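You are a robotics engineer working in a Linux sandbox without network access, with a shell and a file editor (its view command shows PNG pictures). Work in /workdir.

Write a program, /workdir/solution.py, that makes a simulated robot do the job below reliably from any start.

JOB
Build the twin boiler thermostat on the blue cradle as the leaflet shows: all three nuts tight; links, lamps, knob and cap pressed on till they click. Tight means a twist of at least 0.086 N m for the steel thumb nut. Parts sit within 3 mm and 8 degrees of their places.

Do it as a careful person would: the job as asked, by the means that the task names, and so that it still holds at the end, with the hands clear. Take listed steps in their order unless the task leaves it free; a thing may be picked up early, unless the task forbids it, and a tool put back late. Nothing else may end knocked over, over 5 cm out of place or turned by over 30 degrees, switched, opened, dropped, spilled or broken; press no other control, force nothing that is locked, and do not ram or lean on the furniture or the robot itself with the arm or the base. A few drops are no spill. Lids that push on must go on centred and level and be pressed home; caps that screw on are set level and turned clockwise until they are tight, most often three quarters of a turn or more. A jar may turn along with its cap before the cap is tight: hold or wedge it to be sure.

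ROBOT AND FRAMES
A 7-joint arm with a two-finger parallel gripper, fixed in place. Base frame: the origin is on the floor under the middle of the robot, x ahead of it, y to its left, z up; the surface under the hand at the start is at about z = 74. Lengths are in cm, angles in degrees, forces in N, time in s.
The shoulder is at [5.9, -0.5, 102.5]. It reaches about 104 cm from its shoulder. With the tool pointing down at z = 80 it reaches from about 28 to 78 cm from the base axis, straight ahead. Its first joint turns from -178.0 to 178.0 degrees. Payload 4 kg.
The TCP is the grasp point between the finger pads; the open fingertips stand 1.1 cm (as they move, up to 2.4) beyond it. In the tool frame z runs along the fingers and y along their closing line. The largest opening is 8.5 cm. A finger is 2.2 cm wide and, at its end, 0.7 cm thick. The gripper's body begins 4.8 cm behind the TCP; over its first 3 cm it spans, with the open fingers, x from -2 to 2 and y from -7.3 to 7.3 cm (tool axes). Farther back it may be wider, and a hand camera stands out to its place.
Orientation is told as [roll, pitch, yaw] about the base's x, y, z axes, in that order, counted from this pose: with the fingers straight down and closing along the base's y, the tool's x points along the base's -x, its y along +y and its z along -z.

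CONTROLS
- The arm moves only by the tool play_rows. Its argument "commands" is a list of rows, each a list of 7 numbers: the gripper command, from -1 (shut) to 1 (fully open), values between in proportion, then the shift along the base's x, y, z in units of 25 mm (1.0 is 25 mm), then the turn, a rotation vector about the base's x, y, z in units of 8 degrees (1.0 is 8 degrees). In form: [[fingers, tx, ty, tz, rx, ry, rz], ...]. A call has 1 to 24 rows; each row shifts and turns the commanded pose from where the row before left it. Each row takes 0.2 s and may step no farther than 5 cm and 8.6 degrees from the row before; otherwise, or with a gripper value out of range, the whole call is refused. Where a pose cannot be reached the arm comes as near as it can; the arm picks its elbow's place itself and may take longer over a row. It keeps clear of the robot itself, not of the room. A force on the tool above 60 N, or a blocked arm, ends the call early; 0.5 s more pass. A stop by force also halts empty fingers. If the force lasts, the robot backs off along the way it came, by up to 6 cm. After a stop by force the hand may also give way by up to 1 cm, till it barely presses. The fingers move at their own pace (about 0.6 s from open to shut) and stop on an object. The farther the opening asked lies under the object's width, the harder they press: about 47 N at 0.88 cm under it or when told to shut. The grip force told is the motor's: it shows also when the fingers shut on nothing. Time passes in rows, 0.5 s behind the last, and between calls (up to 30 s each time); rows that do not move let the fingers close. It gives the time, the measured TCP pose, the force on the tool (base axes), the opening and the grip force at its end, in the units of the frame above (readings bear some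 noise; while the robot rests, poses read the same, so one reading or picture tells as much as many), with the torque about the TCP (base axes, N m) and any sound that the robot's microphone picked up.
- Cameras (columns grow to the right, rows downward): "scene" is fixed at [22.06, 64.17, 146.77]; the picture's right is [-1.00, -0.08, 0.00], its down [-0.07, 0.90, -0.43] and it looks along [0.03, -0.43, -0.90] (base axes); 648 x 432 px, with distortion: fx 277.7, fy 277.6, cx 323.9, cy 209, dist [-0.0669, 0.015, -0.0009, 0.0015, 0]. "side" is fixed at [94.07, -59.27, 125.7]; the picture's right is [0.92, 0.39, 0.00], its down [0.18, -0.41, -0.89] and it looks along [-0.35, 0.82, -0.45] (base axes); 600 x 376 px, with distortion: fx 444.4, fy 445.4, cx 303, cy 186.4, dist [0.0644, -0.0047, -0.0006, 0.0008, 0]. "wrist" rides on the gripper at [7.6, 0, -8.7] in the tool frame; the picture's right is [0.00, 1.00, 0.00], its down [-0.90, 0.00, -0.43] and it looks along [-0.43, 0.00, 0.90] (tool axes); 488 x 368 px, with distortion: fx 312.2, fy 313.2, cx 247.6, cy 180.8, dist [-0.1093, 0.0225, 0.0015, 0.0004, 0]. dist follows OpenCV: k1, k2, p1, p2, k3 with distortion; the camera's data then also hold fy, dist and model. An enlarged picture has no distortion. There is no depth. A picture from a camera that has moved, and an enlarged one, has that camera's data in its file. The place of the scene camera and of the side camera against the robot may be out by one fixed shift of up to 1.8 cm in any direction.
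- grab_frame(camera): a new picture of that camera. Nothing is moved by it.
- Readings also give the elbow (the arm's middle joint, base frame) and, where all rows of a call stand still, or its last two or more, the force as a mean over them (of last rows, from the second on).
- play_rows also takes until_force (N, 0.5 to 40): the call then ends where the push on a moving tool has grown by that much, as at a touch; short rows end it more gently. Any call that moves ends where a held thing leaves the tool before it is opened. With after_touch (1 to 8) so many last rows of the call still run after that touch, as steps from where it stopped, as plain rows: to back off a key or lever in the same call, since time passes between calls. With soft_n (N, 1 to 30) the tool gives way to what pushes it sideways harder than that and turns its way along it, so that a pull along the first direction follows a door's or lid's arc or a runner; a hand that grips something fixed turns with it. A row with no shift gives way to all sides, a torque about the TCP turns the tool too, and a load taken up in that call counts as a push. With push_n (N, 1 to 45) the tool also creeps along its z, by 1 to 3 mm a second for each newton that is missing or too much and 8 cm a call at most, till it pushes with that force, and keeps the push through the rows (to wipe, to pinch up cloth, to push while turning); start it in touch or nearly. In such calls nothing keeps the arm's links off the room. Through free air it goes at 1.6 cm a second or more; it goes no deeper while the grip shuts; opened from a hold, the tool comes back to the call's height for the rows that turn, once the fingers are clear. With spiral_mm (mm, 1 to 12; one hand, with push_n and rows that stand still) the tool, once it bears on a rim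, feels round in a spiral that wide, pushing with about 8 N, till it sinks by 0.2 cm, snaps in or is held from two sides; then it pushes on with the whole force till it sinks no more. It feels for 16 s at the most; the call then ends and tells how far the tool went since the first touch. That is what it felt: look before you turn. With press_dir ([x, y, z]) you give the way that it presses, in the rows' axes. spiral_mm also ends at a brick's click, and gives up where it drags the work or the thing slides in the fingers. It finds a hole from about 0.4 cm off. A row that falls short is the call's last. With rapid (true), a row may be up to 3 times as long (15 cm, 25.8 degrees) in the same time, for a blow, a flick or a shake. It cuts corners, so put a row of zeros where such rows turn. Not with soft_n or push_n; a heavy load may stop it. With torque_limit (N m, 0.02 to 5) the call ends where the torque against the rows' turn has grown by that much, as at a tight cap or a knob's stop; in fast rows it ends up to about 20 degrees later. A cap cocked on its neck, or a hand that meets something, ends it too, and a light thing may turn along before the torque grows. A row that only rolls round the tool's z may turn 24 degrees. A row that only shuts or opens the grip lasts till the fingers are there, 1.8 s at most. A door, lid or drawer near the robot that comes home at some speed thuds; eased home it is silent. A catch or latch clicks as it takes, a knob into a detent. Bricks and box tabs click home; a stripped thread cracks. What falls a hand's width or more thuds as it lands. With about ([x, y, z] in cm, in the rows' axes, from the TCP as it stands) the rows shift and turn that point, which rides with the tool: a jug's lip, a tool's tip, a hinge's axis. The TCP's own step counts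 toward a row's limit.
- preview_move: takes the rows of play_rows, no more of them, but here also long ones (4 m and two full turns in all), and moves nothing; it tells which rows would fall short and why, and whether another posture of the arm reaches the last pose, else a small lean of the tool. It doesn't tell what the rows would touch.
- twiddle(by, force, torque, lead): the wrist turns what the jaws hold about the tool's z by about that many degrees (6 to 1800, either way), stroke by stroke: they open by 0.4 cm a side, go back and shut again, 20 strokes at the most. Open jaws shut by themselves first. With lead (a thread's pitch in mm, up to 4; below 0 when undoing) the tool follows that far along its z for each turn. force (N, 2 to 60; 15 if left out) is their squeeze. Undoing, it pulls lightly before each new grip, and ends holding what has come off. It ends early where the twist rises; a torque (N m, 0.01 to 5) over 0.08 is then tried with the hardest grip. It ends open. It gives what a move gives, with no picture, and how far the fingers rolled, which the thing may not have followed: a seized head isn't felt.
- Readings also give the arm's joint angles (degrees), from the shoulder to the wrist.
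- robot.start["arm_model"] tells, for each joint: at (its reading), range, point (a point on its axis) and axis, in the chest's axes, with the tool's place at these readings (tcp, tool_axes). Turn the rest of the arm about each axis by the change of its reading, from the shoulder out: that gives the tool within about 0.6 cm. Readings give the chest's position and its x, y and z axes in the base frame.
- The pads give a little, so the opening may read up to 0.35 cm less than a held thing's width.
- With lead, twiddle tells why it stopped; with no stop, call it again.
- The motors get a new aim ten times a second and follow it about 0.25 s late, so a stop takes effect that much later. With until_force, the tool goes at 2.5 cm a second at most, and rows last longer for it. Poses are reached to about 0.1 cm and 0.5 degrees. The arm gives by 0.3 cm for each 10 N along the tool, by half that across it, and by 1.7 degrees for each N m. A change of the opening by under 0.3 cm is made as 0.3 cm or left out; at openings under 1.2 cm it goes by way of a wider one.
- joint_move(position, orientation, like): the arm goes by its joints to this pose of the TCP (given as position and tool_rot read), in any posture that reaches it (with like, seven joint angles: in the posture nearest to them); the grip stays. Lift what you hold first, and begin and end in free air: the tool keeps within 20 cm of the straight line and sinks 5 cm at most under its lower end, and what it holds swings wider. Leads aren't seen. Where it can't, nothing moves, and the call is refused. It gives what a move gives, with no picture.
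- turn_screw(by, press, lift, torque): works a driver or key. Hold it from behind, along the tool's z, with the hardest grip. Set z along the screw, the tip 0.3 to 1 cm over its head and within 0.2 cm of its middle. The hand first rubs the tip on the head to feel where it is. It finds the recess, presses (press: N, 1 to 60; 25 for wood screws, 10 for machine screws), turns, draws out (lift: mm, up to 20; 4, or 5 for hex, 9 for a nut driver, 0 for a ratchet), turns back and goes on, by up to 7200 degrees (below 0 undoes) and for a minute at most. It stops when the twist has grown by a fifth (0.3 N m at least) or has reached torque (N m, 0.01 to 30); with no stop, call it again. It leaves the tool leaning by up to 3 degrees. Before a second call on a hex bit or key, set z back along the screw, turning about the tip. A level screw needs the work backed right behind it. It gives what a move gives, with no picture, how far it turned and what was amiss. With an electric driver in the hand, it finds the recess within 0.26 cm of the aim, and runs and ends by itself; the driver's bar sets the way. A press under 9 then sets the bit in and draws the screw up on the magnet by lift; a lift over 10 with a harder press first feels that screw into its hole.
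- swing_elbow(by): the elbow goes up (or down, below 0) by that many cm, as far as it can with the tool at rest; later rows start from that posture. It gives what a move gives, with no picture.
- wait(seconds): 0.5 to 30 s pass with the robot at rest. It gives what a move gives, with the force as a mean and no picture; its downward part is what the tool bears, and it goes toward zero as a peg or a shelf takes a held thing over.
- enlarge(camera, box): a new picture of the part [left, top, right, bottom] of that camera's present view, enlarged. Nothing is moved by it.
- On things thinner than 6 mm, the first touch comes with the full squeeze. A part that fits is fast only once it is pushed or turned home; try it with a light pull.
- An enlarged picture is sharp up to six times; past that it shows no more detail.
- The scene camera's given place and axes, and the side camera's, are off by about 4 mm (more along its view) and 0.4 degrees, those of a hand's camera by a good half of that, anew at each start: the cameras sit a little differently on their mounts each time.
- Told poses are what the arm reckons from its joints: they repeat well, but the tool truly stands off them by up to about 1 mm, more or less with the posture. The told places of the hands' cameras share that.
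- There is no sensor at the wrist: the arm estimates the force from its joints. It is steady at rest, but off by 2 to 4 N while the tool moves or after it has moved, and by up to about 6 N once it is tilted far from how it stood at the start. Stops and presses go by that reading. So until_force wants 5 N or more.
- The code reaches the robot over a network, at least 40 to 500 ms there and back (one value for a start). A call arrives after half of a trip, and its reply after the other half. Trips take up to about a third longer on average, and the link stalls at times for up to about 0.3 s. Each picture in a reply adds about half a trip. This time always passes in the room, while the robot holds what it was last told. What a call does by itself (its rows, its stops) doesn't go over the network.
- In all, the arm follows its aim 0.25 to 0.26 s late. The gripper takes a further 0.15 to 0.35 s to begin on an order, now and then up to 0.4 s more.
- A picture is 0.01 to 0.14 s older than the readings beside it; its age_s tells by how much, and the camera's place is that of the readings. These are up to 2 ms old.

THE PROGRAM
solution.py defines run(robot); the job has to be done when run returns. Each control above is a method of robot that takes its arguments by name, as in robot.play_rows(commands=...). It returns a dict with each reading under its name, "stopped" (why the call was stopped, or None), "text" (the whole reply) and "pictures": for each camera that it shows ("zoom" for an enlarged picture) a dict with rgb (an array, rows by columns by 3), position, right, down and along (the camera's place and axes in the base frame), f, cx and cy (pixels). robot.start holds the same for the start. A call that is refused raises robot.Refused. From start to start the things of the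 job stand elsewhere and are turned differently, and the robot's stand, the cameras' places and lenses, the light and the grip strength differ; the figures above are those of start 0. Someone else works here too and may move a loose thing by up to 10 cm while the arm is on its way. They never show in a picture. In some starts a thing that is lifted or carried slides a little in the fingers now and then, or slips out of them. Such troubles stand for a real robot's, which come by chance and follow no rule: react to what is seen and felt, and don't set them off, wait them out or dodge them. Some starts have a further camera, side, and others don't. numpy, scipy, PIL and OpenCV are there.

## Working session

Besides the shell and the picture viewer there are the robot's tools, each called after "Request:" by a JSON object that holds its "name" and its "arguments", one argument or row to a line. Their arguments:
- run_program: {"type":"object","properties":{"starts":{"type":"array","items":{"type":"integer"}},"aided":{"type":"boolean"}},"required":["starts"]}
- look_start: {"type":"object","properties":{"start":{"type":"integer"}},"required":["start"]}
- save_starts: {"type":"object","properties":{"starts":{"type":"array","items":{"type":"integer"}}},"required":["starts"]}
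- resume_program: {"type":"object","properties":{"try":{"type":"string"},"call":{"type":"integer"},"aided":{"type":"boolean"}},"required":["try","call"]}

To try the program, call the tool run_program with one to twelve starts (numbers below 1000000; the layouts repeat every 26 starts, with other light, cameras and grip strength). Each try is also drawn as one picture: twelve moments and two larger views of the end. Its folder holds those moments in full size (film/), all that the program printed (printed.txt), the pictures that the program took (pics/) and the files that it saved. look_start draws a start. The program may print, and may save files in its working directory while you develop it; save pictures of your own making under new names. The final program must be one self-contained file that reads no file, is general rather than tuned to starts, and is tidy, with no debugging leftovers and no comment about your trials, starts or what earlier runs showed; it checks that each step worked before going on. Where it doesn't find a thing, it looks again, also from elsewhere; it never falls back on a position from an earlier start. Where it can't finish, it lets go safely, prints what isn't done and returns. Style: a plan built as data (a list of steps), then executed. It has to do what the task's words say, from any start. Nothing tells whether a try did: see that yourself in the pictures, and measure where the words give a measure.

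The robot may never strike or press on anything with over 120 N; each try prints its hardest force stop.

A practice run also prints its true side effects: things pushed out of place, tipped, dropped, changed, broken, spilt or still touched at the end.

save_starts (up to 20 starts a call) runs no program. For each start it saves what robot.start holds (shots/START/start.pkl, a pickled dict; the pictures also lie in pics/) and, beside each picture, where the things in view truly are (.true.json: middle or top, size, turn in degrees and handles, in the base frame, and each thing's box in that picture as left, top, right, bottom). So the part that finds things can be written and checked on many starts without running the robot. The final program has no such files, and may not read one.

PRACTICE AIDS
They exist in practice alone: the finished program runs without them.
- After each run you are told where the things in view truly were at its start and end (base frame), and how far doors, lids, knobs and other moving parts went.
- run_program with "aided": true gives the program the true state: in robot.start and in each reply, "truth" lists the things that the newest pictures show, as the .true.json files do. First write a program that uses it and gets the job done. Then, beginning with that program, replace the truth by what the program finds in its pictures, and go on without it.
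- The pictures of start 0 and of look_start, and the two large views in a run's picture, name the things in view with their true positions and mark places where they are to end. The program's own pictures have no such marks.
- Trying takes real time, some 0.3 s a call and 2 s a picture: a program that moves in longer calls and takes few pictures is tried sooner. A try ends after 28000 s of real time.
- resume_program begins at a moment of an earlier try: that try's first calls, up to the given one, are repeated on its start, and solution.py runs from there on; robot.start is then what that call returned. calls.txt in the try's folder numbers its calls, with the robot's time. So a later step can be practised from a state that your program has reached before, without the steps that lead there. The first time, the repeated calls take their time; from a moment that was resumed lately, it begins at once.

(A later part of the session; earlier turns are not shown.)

```bash
cd /workdir && cat src/a_geometry.py src/b1_parts.py
```

```text
import functools
import itertools
from collections import namedtuple

import cv2
import numpy as np
from scipy.spatial import ConvexHull
from scipy.spatial.transform import Rotation

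# ---------------------------------------------------------------------------------------------
# Poses (4 x 4 matrices, cm) and shapes (unions of convex solids)
# ---------------------------------------------------------------------------------------------
X, Y, Z = np.eye(3)


def unit(v):
    v = np.asarray(v, float)
    return v / np.maximum(np.linalg.norm(v, axis=-1, keepdims=True), 1e-12)


def norm(v):
    return float(np.linalg.norm(v))


def pose(rot=None, at=(0, 0, 0)):
    T = np.eye(4)
    T[:3, 3] = at
    if rot is not None:
        T[:3, :3] = rot
    return T


def shift(x=0.0, y=0.0, z=0.0):
    return pose(at=(x, y, z))


def turn(axis, degrees):
    return pose(cv2.Rodrigues(unit(axis) * np.radians(degrees))[0])


def inv(T):
    return pose(T[:3, :3].T, -T[:3, :3].T @ T[:3, 3])


def apply(T, points):
    """Points moved by one pose, or by each of many."""
    if T.ndim == 2:
        return np.asarray(points) @ T[:3, :3].T + T[:3, 3]
    return points @ T[..., :3, :3].swapaxes(-1, -2) + T[..., None, :3, 3]


def moved(T, by):
    return pose(T[:3, :3], T[:3, 3] + by)


def distance(A, B):
    return norm(A[:3, 3] - B[:3, 3])


def turn_between(A, B):
    """The rotation vector (degrees, outer axes) that takes A's orientation to B's."""
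    return Rotation.from_matrix(B[:3, :3] @ A[:3, :3].T).as_rotvec(degrees=True)


def stepped(T, steps, axes, pivot):
    """T after each step: a shift along the axes and a rotation vector about them, through the pivot."""
    steps = np.atleast_2d(steps)
    R = Rotation.from_rotvec(steps[:, 3:] @ axes.T, degrees=True).as_matrix()
    poses = np.tile(np.eye(4), (len(steps), 1, 1))
    poses[:, :3, :3] = R @ T[:3, :3]
    poses[:, :3, 3] = R @ (T[:3, 3] - pivot) + pivot + steps[:, :3] @ axes.T
    return poses


def spun(T, rotvec, about):
    """T turned by a rotation vector (degrees, outer axes) about a point."""
    R = cv2.Rodrigues(np.radians(np.asarray(rotvec, float)))[0]
    return pose(R @ T[:3, :3], R @ (T[:3, 3] - about) + about)


def swing(a, b):
    """The smallest rotation vector (degrees) that takes direction a to direction b."""
    axis = np.cross(a, b)
    if norm(axis) < 1e-6 and np.dot(a, b) < 0:
        axis = np.cross(a, X if abs(a[0]) < 0.9 else Y)
    return unit(axis) * angle(a, b)


def angle(a, b):
    return float(np.degrees(np.arccos(np.clip(np.dot(unit(a), unit(b)), -1, 1))))


def heading(v):
    return float(np.degrees(np.arctan2(v[1], v[0])))


def wrap(degrees, period=360.0):
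    return (degrees + period / 2) % period - period / 2


class Solid:
    """A convex solid lofted through rings of points, each counter-clockwise about the loft.

    A bevelled solid has a core, whose edges run along the middle of the bevels.
    """

    def __init__(self, colour, rings, core=None):
        self.colour, self.core = colour, core
        self.rings = rings = np.asarray(rings, float)
        after = np.roll(rings, -1, axis=1)
        sides = unit(np.cross((after - rings)[:-1] + (after - rings)[1:],
                              np.diff(rings + after, axis=0)))
        cap = np.broadcast_to(unit(np.cross(rings[0], after[0]).sum(0)), rings[:1].shape)
        faces = np.concatenate([-cap, sides, cap])
        self.edges = np.concatenate([
            np.stack([rings, after, faces[:-1], faces[1:]], 2).reshape(-1, 4, 3),
            np.stack([rings[:-1], rings[1:], np.roll(sides, 1, axis=1), sides], 2).reshape(-1, 4, 3)])
        self.points = rings.reshape(-1, 3)
        normals = np.concatenate([-cap[0, :1], cap[0, :1], sides.reshape(-1, 3)])
        self.planes = np.c_[normals, (normals @ self.points.T).max(1)]

    def placed(self, T):
        return Solid(self.colour, apply(T, self.rings), self.core and self.core.placed(T))


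def block(colour, xs, ys, zs, bevel=0.0):
    """A box; a single number stands for a range that is symmetric about zero."""
    (x0, x1), (y0, y1), (z0, z1) = [sorted(r) if np.ndim(r) else (-r, r) for r in (xs, ys, zs)]

    def ring(z, inset, cut=0.0):
        a, b, c, d = x0 + inset, x1 - inset, y0 + inset, y1 - inset
        if not cut:
            return [(a, c, z), (b, c, z), (b, d, z), (a, d, z)]
        return [(a + cut, c, z), (b - cut, c, z), (b, c + cut, z), (b, d - cut, z),
                (b - cut, d, z), (a + cut, d, z), (a, d - cut, z), (a, c + cut, z)]

    core = Solid(colour, [ring(z0 + bevel / 2, bevel / 2), ring(z1 - bevel / 2, bevel / 2)])
    if not bevel:
        return core
    return Solid(colour, [ring(z0, bevel, 0.002), ring(z0 + bevel, 0, bevel),
                          ring(z1 - bevel, 0, bevel), ring(z1, bevel, 0.002)], core)


def circle(radius, z, at=(0, 0), sides=20, phase=0.0):
    """A round outline, or with 12 sides or fewer a polygon with its corners on that radius."""
    t = np.arange(sides) * 2 * np.pi / sides + np.radians(phase)
    if sides > 12:
        radius = radius * (1 + (np.pi / sides) ** 2 / 3)
    return np.c_[at[0] + radius * np.cos(t), at[1] + radius * np.sin(t), np.full(sides, z)]


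def rod(colour, profile, at=(0, 0), sides=20, phase=0.0):
    """A solid of revolution about z from (radius, z) pairs."""
    return Solid(colour, [circle(r, z, at, sides, phase) for r, z in profile])


def mark(outline, normal=Z):
    """The edges of a hole or a print on a face."""
    outline = np.asarray(outline, float)
    normals = np.broadcast_to(np.asarray(normal, float), outline.shape)
    return np.stack([outline, np.roll(outline, -1, axis=0), normals, normals], 1)


def seam(outline):
    """The edges of a line that runs round a thing's sides."""
    edges = mark(outline)
    edges[:, 2:] = unit(np.cross(edges[:, 1] - edges[:, 0], Z))[:, None]
    return edges


class Shape:
    """Solids, with the edges that a camera can see and the planes that bound them."""

    def __init__(self, solids, marks=(), faint=()):
        self.solids = list(solids) + list(faint)
        groups = [(s.edges, 1.0, 0.0 if s.core else 1.0) for s in solids]
        groups += [(s.core.edges, 0.0, 0.3) for s in solids if s.core] + [(m, 0.0, 1.0) for m in marks]
        self.edges = np.concatenate([g[0] for g in groups])
        self.rim_weight, self.face_weight = (
            np.concatenate([np.full(len(g[0]), g[k]) for g in groups]) for k in (1, 2))
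        bend = (self.edges[:, 2] * self.edges[:, 3]).sum(1)
        self.face_weight[(bend > np.cos(np.radians(52))) & (self.rim_weight > 0)] = 0
        self.planes = np.concatenate([s.planes for s in self.solids]).astype(np.float32)
        self.first_plane = np.cumsum([0] + [len(s.planes) for s in self.solids[:-1]])
        self.points = np.concatenate([s.points for s in self.solids])
        self.low, self.high = self.points.min(0), self.points.max(0)
        self.middle = (self.low + self.high) / 2
        self.radius = np.linalg.norm(self.points - self.middle, axis=1).max()

    def skin(self):
        """Points spread over the outer surface, with their normals and colours."""
        hulls = [ConvexHull(s.points) for s in self.solids]
        corners = np.concatenate([h.points[h.simplices] for h in hulls])
        normals = np.concatenate([h.equations[:, :3] for h in hulls])
        colours = np.concatenate([[s.colour] * len(h.simplices) for s, h in zip(self.solids, hulls)])
        areas = np.linalg.norm(np.cross(corners[:, 1] - corners[:, 0], corners[:, 2] - corners[:, 0]), axis=1)
        for colour in set(colours):
            areas[colours == colour] /= np.sqrt(areas[colours == colour].sum())
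        dice = np.random.default_rng(0)
        k = dice.choice(len(areas), 1200, p=areas / areas.sum())
        points = np.einsum("nc,nci->ni", dice.dirichlet([1, 1, 1], len(k)), corners[k])
        outer = self.distance(points + 0.01 * normals[k]) > 0
        return points[outer], normals[k][outer], colours[k][outer]

    def wire(self):
        """Points along all edges, close enough together to show where the shape meets another."""
        a, b = self.edges[:, 0], self.edges[:, 1]
        counts = (np.linalg.norm(b - a, axis=1) / 0.3).astype(int) + 1
        points = np.concatenate([np.linspace(p, q, n + 1) for p, q, n in zip(a, b, counts)])
        return points[np.unique((points / 0.15).round(), axis=0, return_index=True)[1]]

    def hides(self, T, points, eye, skin=0.02):
        """Which points are hidden from the eye by this shape at pose T."""
        back = inv(T)
        points, eye = apply(back, points), apply(back, eye)
        rays = eye - points
        share = np.clip(((self.middle - points) * rays).sum(1) / (rays * rays).sum(1), 0, 1)
        near = np.linalg.norm(points + share[:, None] * rays - self.middle, axis=1) < self.radius
        hidden = np.zeros(len(points), bool)
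        if near.any():
            room = self.planes[:, 3:] - skin - self.planes[:, :3] @ points[near].T.astype(np.float32)
            rate = self.planes[:, :3] @ rays[near].T.astype(np.float32)
            cross = room / np.where(rate == 0, 1e-9, rate)
            enter = np.maximum.reduceat(np.where(rate < 0, cross, 0), self.first_plane)
            leave = np.minimum.reduceat(np.where(rate >= 0, cross, 1), self.first_plane)
            hidden[near] = (np.maximum(enter, 0) < np.minimum(leave, 1)).any(0)
        return hidden

    def distance(self, points):
        """The distance of points (own frame) from the surface; near corners it comes out less."""
        beyond = self.planes[:, :3] @ points.T.astype(np.float32) - self.planes[:, 3:]
        return np.maximum.reduceat(beyond, self.first_plane).min(0)


def gap(one, other, far=1.0):
    """The room between two (shape, pose) pairs, up to far."""
    if norm(apply(one[1], one[0].middle) - apply(other[1], other[0].middle)) < one[0].radius + other[0].radius + far:
        for (a, A), (b, B) in ((one, other), (other, one)):
            T = inv(B) @ A
            corners = apply(T, a.points)
            if (corners.min(0) > b.high + far).any() or (corners.max(0) < b.low - far).any():
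                break
            points = apply(T, a.wire)
            points = points[((points > b.low - far) & (points < b.high + far)).all(1)]
            far = min(far, b.distance(points).min()) if len(points) else far
    return float(far)


def spaced(points, apart, most):
    """The indices of the first points that lie that far apart."""
    kept, free = [], np.ones(len(points), bool)
    while free.any() and len(kept) < most:
        kept.append(int(free.argmax()))
        free &= np.linalg.norm(points - points[kept[-1]], axis=1) > apart
    return kept
# ---------------------------------------------------------------------------------------------
# The things on the bench and the hand. x runs along the cradle, z up from a thing's seat.
# ---------------------------------------------------------------------------------------------
TABLE = 74.0
BOTH = (-1, 1)
CORNERS = list(itertools.product(BOTH, BOTH))


def loft(colour, sections):
    """A solid through rectangles, given with rising z as (z, x range, y range)."""
    return Solid(colour, [block(colour, xs, ys, (z, z + 1)).rings[0] for z, xs, ys in sections])


def fingertip(opening):
    """How far the fingertips stand beyond the TCP."""
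    return np.sqrt(5.75 ** 2 - (opening / 2 - 0.57) ** 2) - 3.37


def pads(opening):
    tip = fingertip(opening)
    arc = [(0.61 + 0.49 * np.cos(a), tip - 0.49 + 0.49 * np.sin(a)) for a in np.radians(range(0, 91, 30))]
    face = [(-1.1, tip - 3.75)] + [(-x, z) for x, z in arc] + arc[::-1] + [(1.1, tip - 3.75)]
    pad = Solid("dark", [[(x, opening / 2 + y, z) for x, z in face] for y in (0.02, 0.68)])
    return [pad, pad.placed(turn(Z, 180))]


def fingers(opening):
    """The fingers behind their pads, and the palm."""
    tip, gap = fingertip(opening), opening / 2
    crank = np.radians(33.3) - np.arcsin((gap - 0.57) / 5.75)
    knee, knee_z = 3.76 + 3.17 * np.cos(crank), 3.17 * np.sin(crank) - 8.39
    finger = [loft("black", [(tip - 4.9, 1.1, (gap + 0.2, gap + 3.1)), (tip - 0.65, 0.75, (gap + 0.6, gap + 1.3))]),
              loft("black", [(-9.5, 1.95, (0.7, knee - 0.5)), (knee_z, 1.95, (0.7, knee)),
                             (tip - 3.9, 1.45, (gap + 0.15, gap + 2.7))])]
    palm = loft("black", [(-10.4, 1.95, 4.2), (-7.2, 1.95, 4.2), (-4.85, 1.9, 1.8)])
    return finger + [s.placed(turn(Z, 180)) for s in finger] + [palm]


WRIST = [rod("black", [(4.5, -35), (4.5, -14), (4.0, -10.2)], sides=10),
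         block("black", (-5.4, -2.9), 1.7, (-12.3, -8.4)), block("white", (0, 8), 4.6, (-17.2, -13.4)),
         loft("black", [(-13.0, (3, 8), 1.0), (-10.3, (6.2, 10.0), 2.4), (-8.2, (7.7, 8.9), 2.4)])]


@functools.lru_cache(maxsize=None)
def hand_shape(opening, with_pads=True, with_wrist=True):
    return Shape(fingers(opening) + pads(opening) * with_pads + WRIST * with_wrist)


def cradle_shape():
    solids = [block("blue", 12.02, 4.04, (0, 0.8), 0.12)]
    for s in BOTH:
        solids += [block("blue", (8.0 * s, 9.25 * s), 3.0, (0.7, 5.48)),
                   block("white", (6.68 * s, 10.87 * s), 3.55, (5.43, 6.2))]
    for s, t in CORNERS:
        solids += [block("black", (10.3 * s, 10.86 * s), (1.57 * t, 3.56 * t), (6.18, 6.88)),
                   block("black", (8.94 * s, 10.4 * s), (2.98 * t, 3.56 * t), (6.18, 6.88))]
    return Shape(solids)


def rack_shape():
    walls = [block("wood", (x - 0.5, x + 0.5), 2.55, (0.3, 5.4)) for x in (-13.9, -5.7, 13.9)]
    holes = [(-12, 0.51), (-8, 0.51), (-3.6, 0.62), (0.8, 0.62), (5.8, 0.34), (11.6, 0.34)]
    return Shape([block("wood", 14.42, 2.6, (5.3, 6.18)), block("wood", 14.4, 3.5, (0, 0.4))],
                 [mark(circle(r, 6.18, (x, 0))) for x, r in holes], walls)


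def tray_shape():
    return Shape([block("red", 14.43, 9.93, (0, 0.4))]
                 + [block("red", 14.43, (9.08 * s, 9.93 * s), (0.3, 1.35)) for s in BOTH]
                 + [block("red", (13.6 * s, 14.43 * s), 9.93, (0.3, 1.35)) for s in BOTH])


def leaflet_shape():
    return Shape([block("white", 20.9, (0, 0.3), (0, 30.0)).placed(turn(X, -30)),
                  block("white", 20.9, (0.2, 19.0), (0, 0.2))])


def stud(x, radius, shoulder, top):
    return [rod("steel", [(radius, 0.9), (radius, shoulder)], (x, 0), 16),
            rod("steel", [(0.247, shoulder - 0.1), (0.247, top - 0.148), (0.153, top)], (x, 0), 16)]


def plate_shape():
    low = [block("dark", (x * s - 0.12, x * s + 0.12), 1.5, (0.9, 2.2)) for x in (1.03, 4.77) for s in BOTH]
    for s, t in CORNERS:
        low += [block("dark", (6.54 * s, 8.54 * s), (1.35 * t, 2.11 * t), (0.9, 1.48)),
                block("dark", (8.835 * s, 9.635 * s), (1.24 * t, 1.86 * t), (0.9, 2.4))]
    return Shape([block("dark", 10.17, 2.888, (0, 0.972))] + stud(0, 0.357, 4.4, 6.105)
                 + stud(-5.71, 0.4, 6.2, 7.4) + stud(5.71, 0.4, 6.2, 7.4),
                 [mark(circle(0.683, 0.972, (2.9 * s, 0))) for s in BOTH], low)


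def sleeve_shape():
    return Shape([rod("brass", [(0.5, 0), (0.59, 0.12), (0.59, 5.3)]),
                  rod("brass", [(0.993, 5.2), (0.993, 6.04), (0.948, 6.08)], sides=6)],
                 [mark(circle(0.507, 6.08, sides=6))])


def gland_shape():
    round_parts = [rod("black", [(0.534, -0.666), (0.688, -0.52), (0.688, 0)]),
                   rod("black", [(1.163, 0), (1.163, 0.952)], sides=6, phase=30),
                   rod("black", [(0.895, 0.5), (0.895, 1.642), (0.743, 1.932), (0.38, 2.052)])]
    level = shift(z=1) @ turn(Y, 90)
    return Shape([block("black", 0.145, 1.493, (0, 2.0), 0.05)] + [s.placed(level) for s in round_parts],
                 [mark(apply(level, circle(0.38, 2.052, sides=14)), X)])


def terminal_shape():
    pins = [rod("brass", [(0.2, 1.0), (0.2, 2.49), (0.11, 2.6)], (0, 0.7 * s), 14) for s in BOTH]
    ports = [mark(apply(shift(0.708 * s, y, 0.99) @ turn(Y, 90), circle(0.25, 0, sides=14)), s * X)
             for s in BOTH for y in (-1.1, 0, 1.1)]
    return Shape([block("white", 0.708, 1.806, (0, 1.8), 0.1)] + pins,
                 ports + [mark(circle(0.186, 1.8, (0, 1.5 * s), 14)) for s in BOTH])


def thermostat_shape(colour, stem):
    return Shape([block(colour, 1.7, 2.1, (0, 2.2), 0.11), block("steel", 1.5, 2.15, (2.2, 2.6), 0.04),
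                  rod("copper", [(0.18, -4.95), (0.295, -4.8), (0.295, 0.1)], sides=16)] + stem)


def hood_shape():
    holes = [(-8.2, 0.51), (-5.7, 0.29), (-2.9, 0.38), (2.9, 0.568), (5.7, 0.29), (8.2, 0.51)]
    label = [(-3.9, -2.9, 1.7), (3.9, -2.9, 1.7), (3.9, -2.9, 3.87), (-3.9, -2.9, 3.87)]
    rings = [rod(colour, [(1.14, 5.58), (1.14, 5.602)], (x, 0)) for colour, x in (("green", -8.2), ("red", 8.2))]
    mouth = [(9.9, 2.6, 0), (-9.9, 2.6, 0), (-9.9, -2.6, 0), (9.9, -2.6, 0)]
    return Shape([block("white", 10.2, 2.9, (0, 5.6))] + rings,
                 [mark(circle(r, 5.602, (x, 0))) for x, r in holes] + [mark(label, -Y), mark(mouth, -Z)])


def lamp_shape(colour):
    return Shape([rod(colour, [(0.747, 0.33), (0.747, 1.19), (0.502, 1.44)]), rod("steel", [(0.75, 0), (0.75, 0.33)]),
                  rod("black", [(0.385, -1.07), (0.486, -0.97), (0.486, 0.1)])], [mark(circle(0.502, 1.44))])


def link_shape():
    seams = [mark([(0.54 * s, -1.3, 0.913), (0.54 * s, 1.3, 0.913)], s * X)[:1] for s in BOTH]
    return Shape([loft("orange", [(0, 0.54, 1.3), (1.47, 0.54, 1.3), (1.53, 0.48, 1.24)])], seams)


SHAPES = {
    "bench": Shape([block("bench", 60, (0, 70), (-3, 0))]),
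    "cradle": cradle_shape(), "rack": rack_shape(), "tray": tray_shape(), "leaflet": leaflet_shape(),
    "plate": plate_shape(), "sleeve": sleeve_shape(), "gland": gland_shape(), "terminal": terminal_shape(),
    "link": link_shape(),
    "control": thermostat_shape("pink", [rod("brass", [(0.5, 2), (0.5, 3.42), (0.44, 3.48)]),
                                         rod("brass", [(0.3, 2), (0.3, 5.93), (0.2, 6.05)], sides=16)]),
    "limiter": thermostat_shape("cream", [rod("steel", [(0.5, 2), (0.5, 5.4), (0.44, 5.46)]),
                                          rod("red", [(0.224, 5), (0.224, 5.93)], sides=14)]),
    "bar": Shape([block("brown", 4.4, 1.0, (0, 0.79))],
                 [mark(circle(r, z, (x, 0)), s * Z) for x, r in ((-2.9, 0.574), (0, 0.293), (2.9, 0.574))
                  for z, s in ((0, -1), (0.79, 1))]),
    "nut": Shape([rod("steel", [(0.71, 0), (0.765, 0.06), (0.765, 0.98)])],
                 [mark(circle(0.28, 0.98, sides=14)), mark(circle(0.28, 0, sides=14), -Z)]),
    "hood": hood_shape(), "green lamp": lamp_shape("green"), "red lamp": lamp_shape("red"),
    "knob": Shape([rod("navy", [(1.8, 0), (1.8, 0.247)], sides=28), rod("navy", [(1.19, 0.1), (1.19, 1.77), (1.0, 1.93)]),
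                   rod("white", [(0.805, 1.91), (0.805, 1.932)])]),
    "cap": Shape([rod("black", [(0.885, 0), (0.885, 1.62), (0.692, 1.89)])],
                 [mark(circle(0.692, 1.89)), mark(circle(0.523, 0), -Z), seam(circle(0.885, 1.286))]),
}
```

```bash
cd /workdir && cat src/b2_kinds.py src/c1_vision.py
```

```text
# A pinch closes along an axis of the thing, at that width, on a face or a line. The face is the
# ranges of x, y and z that the pads may touch. Without an axis it closes from any side.
Pinch = namedtuple("Pinch", "axis width face")


def pinch(axis, width, xs=0.0, ys=0.0, zs=0.0):
    return Pinch(axis, width, np.array([r if np.ndim(r) else (-r, r) for r in (xs, ys, zs)], float))


def thermostat_pinches(stem):
    return [pinch(Y, 4.25, xs=1.5, zs=(0.2, 2.6)), pinch(X, 3.4, ys=1.9, zs=(0.2, 2.1)), stem]


# The fold is how often a thing looks the same in a turn about its z; a round thing has 0.
# Decks are the heights on it at which other things may lie. A dial is round, but keeps its turn.
# Turned over, a thing looks plainly different, or "nearly" or "wholly" alike but does not fit so,
# or is "the same".
Kind = namedtuple("Kind", "count fold pinches decks dial turned_over", defaults=[(), (), False, None])
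KINDS = {
    "bench": Kind(1, 1, decks=[0.0]), "cradle": Kind(1, 2, decks=[0.8, 6.2]), "tray": Kind(1, 2, decks=[0.4]),
    "rack": Kind(1, 1, decks=[6.18]), "leaflet": Kind(1, 1),
    "hood": Kind(1, 1, [pinch(Y, 5.8, xs=10, zs=(0, 5.6))], [5.6]),
    "plate": Kind(1, 2, [pinch(Y, 5.78, xs=10, zs=(0, 0.97))], [0.97]),
    "control": Kind(1, 2, thermostat_pinches(pinch(None, 0.6, zs=(3.5, 5.9))), [2.6]),
    "limiter": Kind(1, 2, thermostat_pinches(pinch(None, 1.0, zs=(2.6, 5.4))), [2.6]),
    "bar": Kind(1, 2, [pinch(Y, 2.0, xs=4.4, zs=(0, 0.79))], [0.79], turned_over="the same"),
    "sleeve": Kind(2, 6, [pinch(Y, 1.72, xs=0.5, zs=(5.2, 6.05)), pinch(None, 1.18, zs=(0.2, 5.2))]),
    "knob": Kind(1, 0, [pinch(None, 2.38, zs=(0.25, 1.77)), pinch(None, 3.6, zs=(0, 0.25))], dial=True),
    "link": Kind(2, 2, [pinch(Y, 2.6, xs=0.55, zs=(0, 1.47)), pinch(X, 1.11, ys=1.3, zs=(0, 1.47))], [1.53],
                 turned_over="nearly"),
    "terminal": Kind(2, 2, [pinch(Y, 3.61, xs=0.6, zs=(0.1, 1.7)), pinch(X, 1.42, ys=1.7, zs=(0.1, 1.7))], [1.8]),
    "gland": Kind(2, 1, [pinch(Y, 2.98, xs=0.15, zs=(0, 2.0)), pinch(X, 2.7, (0.7, 0.7), 0.4, (0.6, 1.4))],
                  [2.0], turned_over="the same"),
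    "green lamp": Kind(1, 0, [pinch(None, 1.49, zs=(0.1, 1.19))]),
    "red lamp": Kind(1, 0, [pinch(None, 1.49, zs=(0.1, 1.19))]),
    "cap": Kind(1, 0, [pinch(None, 1.77, zs=(0, 1.62))], turned_over="nearly"),
    "nut": Kind(3, 0, [pinch(None, 1.58, zs=(0.04, 0.94))], turned_over="wholly"),
}
RACK_HOLES = {"green lamp": [(-12, 6.18)], "red lamp": [(-8, 6.18)], "sleeve": [(-3.6, 0.98), (0.8, 0.98)],
              "control": [(5.8, 6.18), (11.6, 6.18)], "limiter": [(5.8, 6.18), (11.6, 6.18)]}


class Thing:
    def __init__(self, name, at):
        self.name, self.kind, self.shape, self.pose = name, KINDS[name], SHAPES[name], at
        self.built_in = self.examined = self.tumbled = False
        self.refusals = self.turnings = 0
        self.shunned, self.put_down, self.dragged_from = [], [], []

    @property
    def middle(self):
        return apply(self.pose, self.shape.middle)

    @property
    def decks(self):
        """The heights at which something may lie on this thing; a small, loose one bears nothing."""
        return [self.pose[2, 3] + z for z in self.kind.decks if self.built_in or self.shape.radius > 8]


def bodies(things, without=()):
    """The shapes and poses of what stands on the bench, which is always the first of the things."""
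    return [(thing.shape, thing.pose) for thing in things[1:] if thing not in without]


def inland(points, things):
    """How far points lie inside the edges of the bench."""
    bench = things[0]
    points = apply(inv(bench.pose), points)
    return np.minimum(points - bench.shape.low, bench.shape.high - points)[..., :2].min(-1)


@functools.lru_cache(maxsize=None)
def mass_centre(name):
    solids = SHAPES[name].solids
    return np.average([s.points.mean(0) for s in solids], 0, [ConvexHull(s.points).volume for s in solids])


Rest = namedtuple("Rest", "pose steadiness")


def same_side_up(name, A, B):
    fold = KINDS[name].fold or 72
    return max(apply(turn(Z, 360 * k / fold), A[2, :3]) @ B[2, :3] for k in range(fold)) > 0.985


@functools.lru_cache(maxsize=None)
def rests(name):
    """The ways a thing lies on a level top, each with the angle by which it must lean to fall."""
    kind, hull, centre = KINDS[name], ConvexHull(SHAPES[name].points), mass_centre(name)
    found = []
    for plane in sorted(hull.equations, key=lambda plane: plane[2]):
        up = -plane[:3]
        T = shift(z=-plane[3]) @ spun(np.eye(4), swing(up, Z), np.zeros(3))
        if any(same_side_up(name, T, rest.pose) for rest in found):
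            continue
        points, (x, y, z) = apply(T, hull.points), apply(T, centre)
        foot = points[points[:, 2] < 0.03, :2].astype(np.float32)
        steadiness = np.degrees(np.arctan2(cv2.pointPolygonTest(cv2.convexHull(foot), (x, y), True), z))
        if steadiness > 5 and (up[2] > -0.1 or kind.turned_over != "the same"):
            found.append(Rest(T if kind.fold else like(name, T, T), steadiness))
    return found if kind.pinches else found[:1]


@functools.lru_cache(maxsize=None)
def twins(name):
    """The turns about its z that make no difference to a thing."""
    count = 1 if KINDS[name].dial else KINDS[name].fold or 24
    return np.array([turn(Z, 360 * k / count) for k in range(count)])


def overturn(name):
    """The turn, in a thing's own frame, that swaps its top and its underside."""
    return shift(z=SHAPES[name].high[2]) @ turn(X, 180)


def like(name, T, model):
    """Of the poses that look like T, the one that is turned most like the model.

    A round thing that lies on its side has its y level.
    """
    if {"the same": T[2, 2] < -0.2, "wholly": T[:3, 2] @ model[:3, 2] < 0}.get(KINDS[name].turned_over):
        T = T @ overturn(name)
    fold, x = KINDS[name].fold, T[:3, :3].T @ model[:3, :2]
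    spin = heading([x[0, 0] + x[1, 1], x[1, 0] - x[0, 1]] if fold or abs(T[2, 2]) > 0.7 else T[2, :2])
    return T @ turn(Z, spin - wrap(spin, 360 / fold) if fold else spin)


def lowest(shape, T):
    return apply(T, shape.points)[:, 2].min()


def levelled(name, T, things):
    """T laid exactly as the thing rests, if it nearly lies so on the bench or on another thing."""
    shape = SHAPES[name]
    middle = apply(T, shape.middle)
    ups = [apply(turn(Z, a), up) for up in [Z] + [rest.pose[2, :3] for rest in rests(name)]
           for a in np.arange(0, 360, 360 / (KINDS[name].fold or 360))]
    up = T[:3, :3] @ max(ups, key=lambda up: up @ T[2, :3])
    flat = spun(T, swing(up, Z), middle)
    for dock in (t.pose @ shift(x, 0, z) for t in things if t.name == "rack" for x, z in RACK_HOLES.get(name, ())):
        if distance(dock, T) < 1 and T[2, 2] > 0.997:
            return moved(flat, (dock[2, 3] - flat[2, 3]) * Z)
    levels = [TABLE] + [z for t in things[1:] for z in t.decks
                        if (np.abs(apply(inv(t.pose), middle)) < t.shape.high)[:2].all()]
    drops = [z - level for level in levels for z in (lowest(shape, flat), flat[2, 3])[:1 + (flat[2, 2] > 0.999)]]
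    drop = min(drops, key=abs)
    return moved(flat, -drop * Z) if abs(drop) < 0.5 and angle(up, Z) < 2 + 3 / shape.radius else None
# ---------------------------------------------------------------------------------------------
# Pictures, and fitting shapes to their edges
# ---------------------------------------------------------------------------------------------
# A colour runs from a pale to a deep tint, each the logarithm of red and of blue over green,
# and has a range of log brightness.
COLOURS = {
    "bench": ((-0.1, -0.17), (-0.25, -0.3), 3.7, 5.2), "blue": ((-0.15, 0.15), (-0.55, 0.45), 3.5, 5.1),
    "navy": ((-0.03, 0.27), (-0.55, 0.8), 3.5, 5.3), "red": ((0.6, -0.14), (1.6, -0.33), 3.6, 5.1),
    "wood": ((0.25, -0.36), (0.38, -0.6), 3.8, 5.3), "white": ((0, 0), (0.05, -0.05), 4.7, 5.6),
    "steel": ((0, 0), (0.1, -0.03), 4.3, 5.6), "dark": ((-0.02, -0.02), (0.02, 0), 3.5, 4.9),
    "black": ((0.03, -0.03), (0.35, -0.08), 2.5, 4.2), "brass": ((0.06, -0.45), (0.2, -1.2), 3.6, 5.4),
    "copper": ((0.25, -0.33), (0.5, -0.6), 3.9, 5.2), "pink": ((0.28, 0.03), (0.58, 0.12), 4.1, 5.3),
    "cream": ((0.04, -0.17), (0.1, -0.3), 4.5, 5.5), "brown": ((0.22, -0.18), (0.55, -0.38), 3.7, 5.0),
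    "orange": ((0.48, -0.52), (0.9, -1.15), 3.7, 5.2), "green": ((-0.48, -0.42), (-1.7, -1.07), 3.8, 5.4),
}
USUAL_BENCH = (-0.17, -0.26)


def tones(rgb):
    red, green, blue = np.moveaxis(np.log(rgb + np.float32(8)), -1, 0)
    return np.stack([red - green, blue - green, (red + green + blue) / 3], -1)


def colour_cast(rgb):
    """How far the bench's green is off its usual tone."""
    pixels = tones(rgb).reshape(-1, 3)
    off = pixels[pixels[:, 2] > 4.2, :2] - USUAL_BENCH
    near = np.linalg.norm(off, axis=1) < 0.15
    return np.median(off[near], axis=0) if near.sum() > 1000 else np.zeros(2)


class Sight:
    """A picture without distortion, with the pose of its camera (right, down, along)."""

    def __init__(self, picture, camera, cover=(), cast=(0, 0)):
        self.rgb = picture["rgb"]
        self.tones = tones(cv2.GaussianBlur(self.rgb.astype(np.float32), (0, 0), 0.7)) - np.float32([*cast, 0])
        self.f, self.centre = picture["f"], np.array([picture["cx"], picture["cy"]])
        self.size = np.array(self.rgb.shape[1::-1])
        self.camera, self.cover = camera, list(cover)
        self.matrix = np.array([[self.f, 0, picture["cx"]], [0, self.f, picture["cy"]], [0, 0, 1]]) @ inv(camera)[:3]
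        self.layers = {}
        self.open = np.ones(self.rgb.shape[:2], bool)
        for shape, T in self.cover:
            self.open &= ~grown(silhouette(self, shape.solids, T), 3)
        self.unexplained = self.open.astype(np.float32)

    @property
    def eye(self):
        return self.camera[:3, 3]

    def depth(self, points):
        return (np.asarray(points) - self.eye) @ self.camera[:3, 2]

    def project(self, points):
        points = np.asarray(points)
        if not points.size:
            return points[..., :2]
        return cv2.perspectiveTransform(points.reshape(1, -1, 3), self.matrix).reshape(*points.shape[:-1], 2)

    def shows(self, points, border=2):
        pixels = self.project(points)
        return ((pixels >= border) & (pixels < self.size - 1 - border)).all(-1)

    def rays(self, pixels):
        flat = (np.asarray(pixels, float) - self.centre) / self.f
        return np.concatenate([flat, np.ones_like(flat[..., :1])], -1) @ self.camera[:3, :3].T

    def on_level(self, pixels, z):
        rays = self.rays(pixels)
        return self.eye + rays * ((z - self.eye[2]) / np.minimum(rays[..., 2], -1e-3))[..., None]

    def likeness(self, colour):
        """How like that colour each pixel is, from 0 to 1."""
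        if colour not in self.layers:
            pale, deep, darkest, brightest = map(np.float32, COLOURS[colour])
            tint, light = self.tones[..., :2] - pale, self.tones[..., 2]
            nearest = (tint @ (deep - pale) / norm(deep - pale) ** 2).clip(0, 1)[..., None] * (deep - pale)
            slack = 0.04 + 0.09 * np.linalg.norm(pale + nearest, axis=-1)
            misfit = ((tint - nearest) ** 2).sum(-1) / slack ** 2 + ((light - light.clip(darkest, brightest)) / 0.15) ** 2
            glare = (light > 5.35) * (colour in ("brass", "copper", "cream"))
            if colour == "black":
                glare = (light < 4.9) & ((self.tones[..., :2] ** 2).sum(-1) < 0.01)
            self.layers[colour] = np.maximum(1 / (1 + (misfit / 3) ** 3), 0.55 * glare).astype(np.float32)
        return self.layers[colour]

    def read(self, layer, points):
        """A layer's values where rows of points show; zero outside the picture."""
        return cv2.remap(layer, self.project(points.astype(np.float32)), None, cv2.INTER_LINEAR)

    def evidence(self, colour):
        """What speaks for (above 0) or against something new of that colour at each pixel."""
        return self.unexplained * (self.likeness(colour) - np.float32(0.35))

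    def gradients(self, level):
        """Colour gradients as (cos, sin) of the doubled angle times the squared strength."""
        if level not in self.layers:
            image = self.rgb.astype(np.float32)
            for _ in range(level):
                image = cv2.pyrDown(image)
            image = cv2.GaussianBlur(image, (0, 0), 0.6 if level else 1.0)
            scale = 1 / np.sqrt(cv2.GaussianBlur(image, (0, 0), 4) + 15)
            gx, gy = (cv2.Scharr(image, -1, *d) * scale / 32 for d in ((1, 0), (0, 1)))
            self.layers[level] = np.dstack([(gx * gx - gy * gy).sum(2), 2 * (gx * gy).sum(2)])
        return self.layers[level]

    def edge_strength(self, pixels, normals, level):
        """The strength (0 to 1) of an edge across each normal, at rows of pixels, one for each normal."""
        found = cv2.remap(self.gradients(level), (pixels / 2 ** level).astype(np.float32), None, cv2.INTER_LINEAR)
        nx, ny = normals.T.astype(np.float32)
        across = found[..., 0] * (nx * nx - ny * ny) + found[..., 1] * (2 * nx * ny)
        strength = np.sqrt(np.maximum(2 * across - np.hypot(found[..., 0], found[..., 1]), 0))
        return strength / (strength + 0.35)

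    def nearest_edges(self, pixels, normals, width, level):
        """The offset (pixels) along each normal of the likeliest edge, and its strength."""
        steps = np.arange(-int(2 * width) - 1, int(2 * width) + 2)
        line = self.edge_strength(pixels + 2 ** level * steps[:, None, None] * normals, normals, level).T
        left, mid, right, steps = line[:, :-2], line[:, 1:-1], line[:, 2:], steps[1:-1]
        worth = np.where((mid >= left) & (mid > right), mid * np.exp(-0.5 * (steps / width) ** 2), 0)
        rows, best = np.arange(len(mid)), worth.argmax(1)
        left, mid, right = left[rows, best], mid[rows, best], right[rows, best]
        fine = np.clip(0.5 * (left - right) / np.minimum(left - 2 * mid + right, -1e-6), -0.5, 0.5)
        return (steps[best] + fine) * 2 ** level, np.where(worth[rows, best] > 0, mid, 0)


def unhidden(points, sight, others):
    seen = sight.shows(points)
    for shape, T in list(others) + sight.cover:
        if seen.any():
            seen[seen] = ~shape.hides(T, points[seen], sight.eye)
    return seen


Outline = namedtuple("Outline", "points pixels normals slopes weight")


def outline(shape, T, sight, others=(), count=500):
    """Points on the visible edges; slopes tell how a point's shift moves it along its normal."""
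    a, b, n1, n2 = shape.edges.transpose(1, 0, 2)
    to_eye = apply(inv(T), sight.eye) - a
    front1, front2 = (n1 * to_eye).sum(1) > 0, (n2 * to_eye).sum(1) > 0
    weight = np.where(front1 != front2, shape.rim_weight, shape.face_weight * front1)
    edge = np.flatnonzero(weight)
    a, b = apply(T, a[edge]), apply(T, b[edge])
    span = sight.project(b) - sight.project(a)
    length = np.minimum(np.linalg.norm(span, axis=1), 3000)
    ends = np.cumsum(length)
    marks = np.arange(1.0, ends[-1], np.clip(ends[-1] / (2 * count), 2.5, 12))
    k = np.searchsorted(ends, marks)
    share = 1 - (ends[k] - marks) / length[k]
    points = a[k] + share[:, None] * (b - a)[k]
    seen = unhidden(points, sight, [(shape, T)] + list(others))
    k, points = k[seen], points[seen]
    pixels, normals = sight.project(points), unit(span[k]) @ [[0, 1], [-1, 0]]
    slopes = np.c_[sight.f * normals, -(normals * (pixels - sight.centre)).sum(1)]
    slopes = slopes @ sight.camera[:3, :3].T / sight.depth(points)[:, None]
    return Outline(points, pixels, normals, slopes, weight[edge[k]])


def surface(shape, T, sight, others=()):
    """Points (own frame) spread over what shows of a shape, and their colours; also the share that shows."""
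    points, normals, colours = shape.skin
    facing = (unit(apply(inv(T), sight.eye) - points) * normals).sum(1) * (0.7 + 0.3 * normals @ T[2, :3])
    facing = facing > np.arange(len(points)) % 10 / 10 + 0.05
    points, colours = points[facing], colours[facing]
    seen = unhidden(apply(T, points), sight, [(shape, T)] + list(others))
    return points[seen], colours[seen], seen.mean()


def colour_match(sight, points, colours):
    """The sum of the likenesses, for each row of points."""
    return sum(sight.read(sight.likeness(c), points[:, colours == c]).sum(1) for c in set(colours))


# How far a pose may be off: shifts (cm) along the axes, then turns (degrees) about them.
Leeway = namedtuple("Leeway", "sigma axes", defaults=[np.eye(3)])
Fit = namedtuple("Fit", "pose quality support shown")


def search_pose(shape, T, sights, leeway, others=(), rounds=5):
    """Finds the pose roughly, by drawing poses and narrowing in on those that match best."""
    dice, sigma, pivot = np.random.default_rng(1), np.array(leeway.sigma, float), apply(T, shape.middle)
    mean, spread = np.zeros(6), np.eye(6)
    for _ in range(rounds):
        now = stepped(T, mean * sigma, leeway.axes, pivot)[0]
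        views = [(s, outline(shape, now, s, others, 150), *surface(shape, now, s, others)[:2]) for s in sights]
        views = [view for view in views if len(view[1].points) > 5 and len(view[2]) > 5]
        if not views:
            break
        for _ in range(2):
            draws = dice.multivariate_normal(mean, spread, 200)
            poses = stepped(T, draws * sigma, leeway.axes, pivot)
            edges, colour = 0, 0
            for sight, rim, points, colours in views:
                pixels = sight.project(apply(poses @ inv(now), rim.points))
                blur = min(np.median(pixels.std(0)) / 2, np.ptp(rim.pixels, axis=0).min() / 12)
                level = int(np.log2(np.clip(blur, 1, 8)))
                edges += sight.edge_strength(pixels, rim.normals, level) @ rim.weight
                colour += colour_match(sight, apply(poses, points), colours)
            worth = (edges / sum(v[1].weight.sum() for v in views) + colour / sum(len(v[2]) for v in views)
                     - 0.004 * (draws ** 2).sum(1))
            best = draws[np.argsort(-worth)[:20]]
            spread = 0.7 * (best - mean).T @ (best - mean) / len(best) + 0.15 * spread
            mean = best.mean(0)
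    return stepped(T, mean * sigma, leeway.axes, pivot)[0]


def fit_pose(shape, T, sights, leeway, others=(), start=None):
    """Settles the pose on the nearest edges, within the leeway about T; it may start from elsewhere.

    The shape may show a little larger or smaller than it is, which makes a seventh unknown.
    """
    pivot, prior = apply(T, shape.middle), np.diag(1 / np.r_[leeway.sigma, 0.02 / shape.radius] ** 2)
    now = T if start is None else start
    for width in (4, 3, 2, 2, 1.5):
        rows = []
        middle = apply(now, shape.middle)
        for sight in sights:
            rim = outline(shape, now, sight, others)
            if len(rim.points) > 5:
                scale = sight.f / sight.depth(middle)
                level = int(width * scale > 150)
                offsets, strength = sight.nearest_edges(rim.pixels, rim.normals, width, level)
                blur = np.hypot(0.3 * width * 2 ** level, 0.008 * scale)
                arms = rim.points - middle
                slopes = np.c_[rim.slopes @ leeway.axes, np.radians(np.cross(arms, rim.slopes)) @ leeway.axes,
                               (arms * rim.slopes).sum(1)]
                rows.append(np.c_[slopes / blur, offsets / blur, strength, rim.weight])
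        if not rows:
            return Fit(T, 0.0, 0.0, 0.0)
        slopes, (offsets, strength, weight) = np.vstack(rows)[:, :7], np.vstack(rows)[:, 7:].T
        gone = np.r_[(middle - pivot) @ leeway.axes, turn_between(T, now) @ leeway.axes, 0]
        trust = strength ** 2 * weight * min(1, 60 / weight.sum())
        step = np.zeros(7)
        for _ in range(5):
            weighted = slopes.T * trust / (1 + ((offsets - slopes @ step) / 1.5) ** 2) ** 2
            step = np.linalg.solve(weighted @ slopes + prior, weighted @ offsets - prior @ gone)
        now = stepped(now, step[:6], leeway.axes, middle)[0]
    support = weight @ (np.minimum(strength / 0.5, 1) / (1 + ((offsets - slopes @ step) / 2) ** 4)) / weight.sum()
    faces = [(s, *surface(shape, now, s, others)) for s in sights]
    colour = sum(np.sum(colour_match(s, apply(now, p)[None], c)) for s, p, c, _ in faces)
    colour /= max(sum(len(face[1]) for face in faces), 1)
    return Fit(now, float(np.sqrt(support * colour)), support, max(face[3] for face in faces))


def find_pose(shape, T, sights, leeway, others=()):
    return fit_pose(shape, T, sights, leeway, others, search_pose(shape, T, sights, leeway, others))


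def camera_error(shots):
    """The hand camera's true pose in its told frame, from where pictures show the open pads."""
    sights = [Sight(picture, inv(tool) @ camera_pose(picture)) for picture, tool in shots]
    seen = find_pose(Shape(pads(OPEN)), np.eye(4), sights, Leeway([0.25, 0.25, 0.3, 0.1, 0.03, 0.15]))
    return inv(sights[0].camera) @ inv(seen.pose) @ sights[0].camera
```

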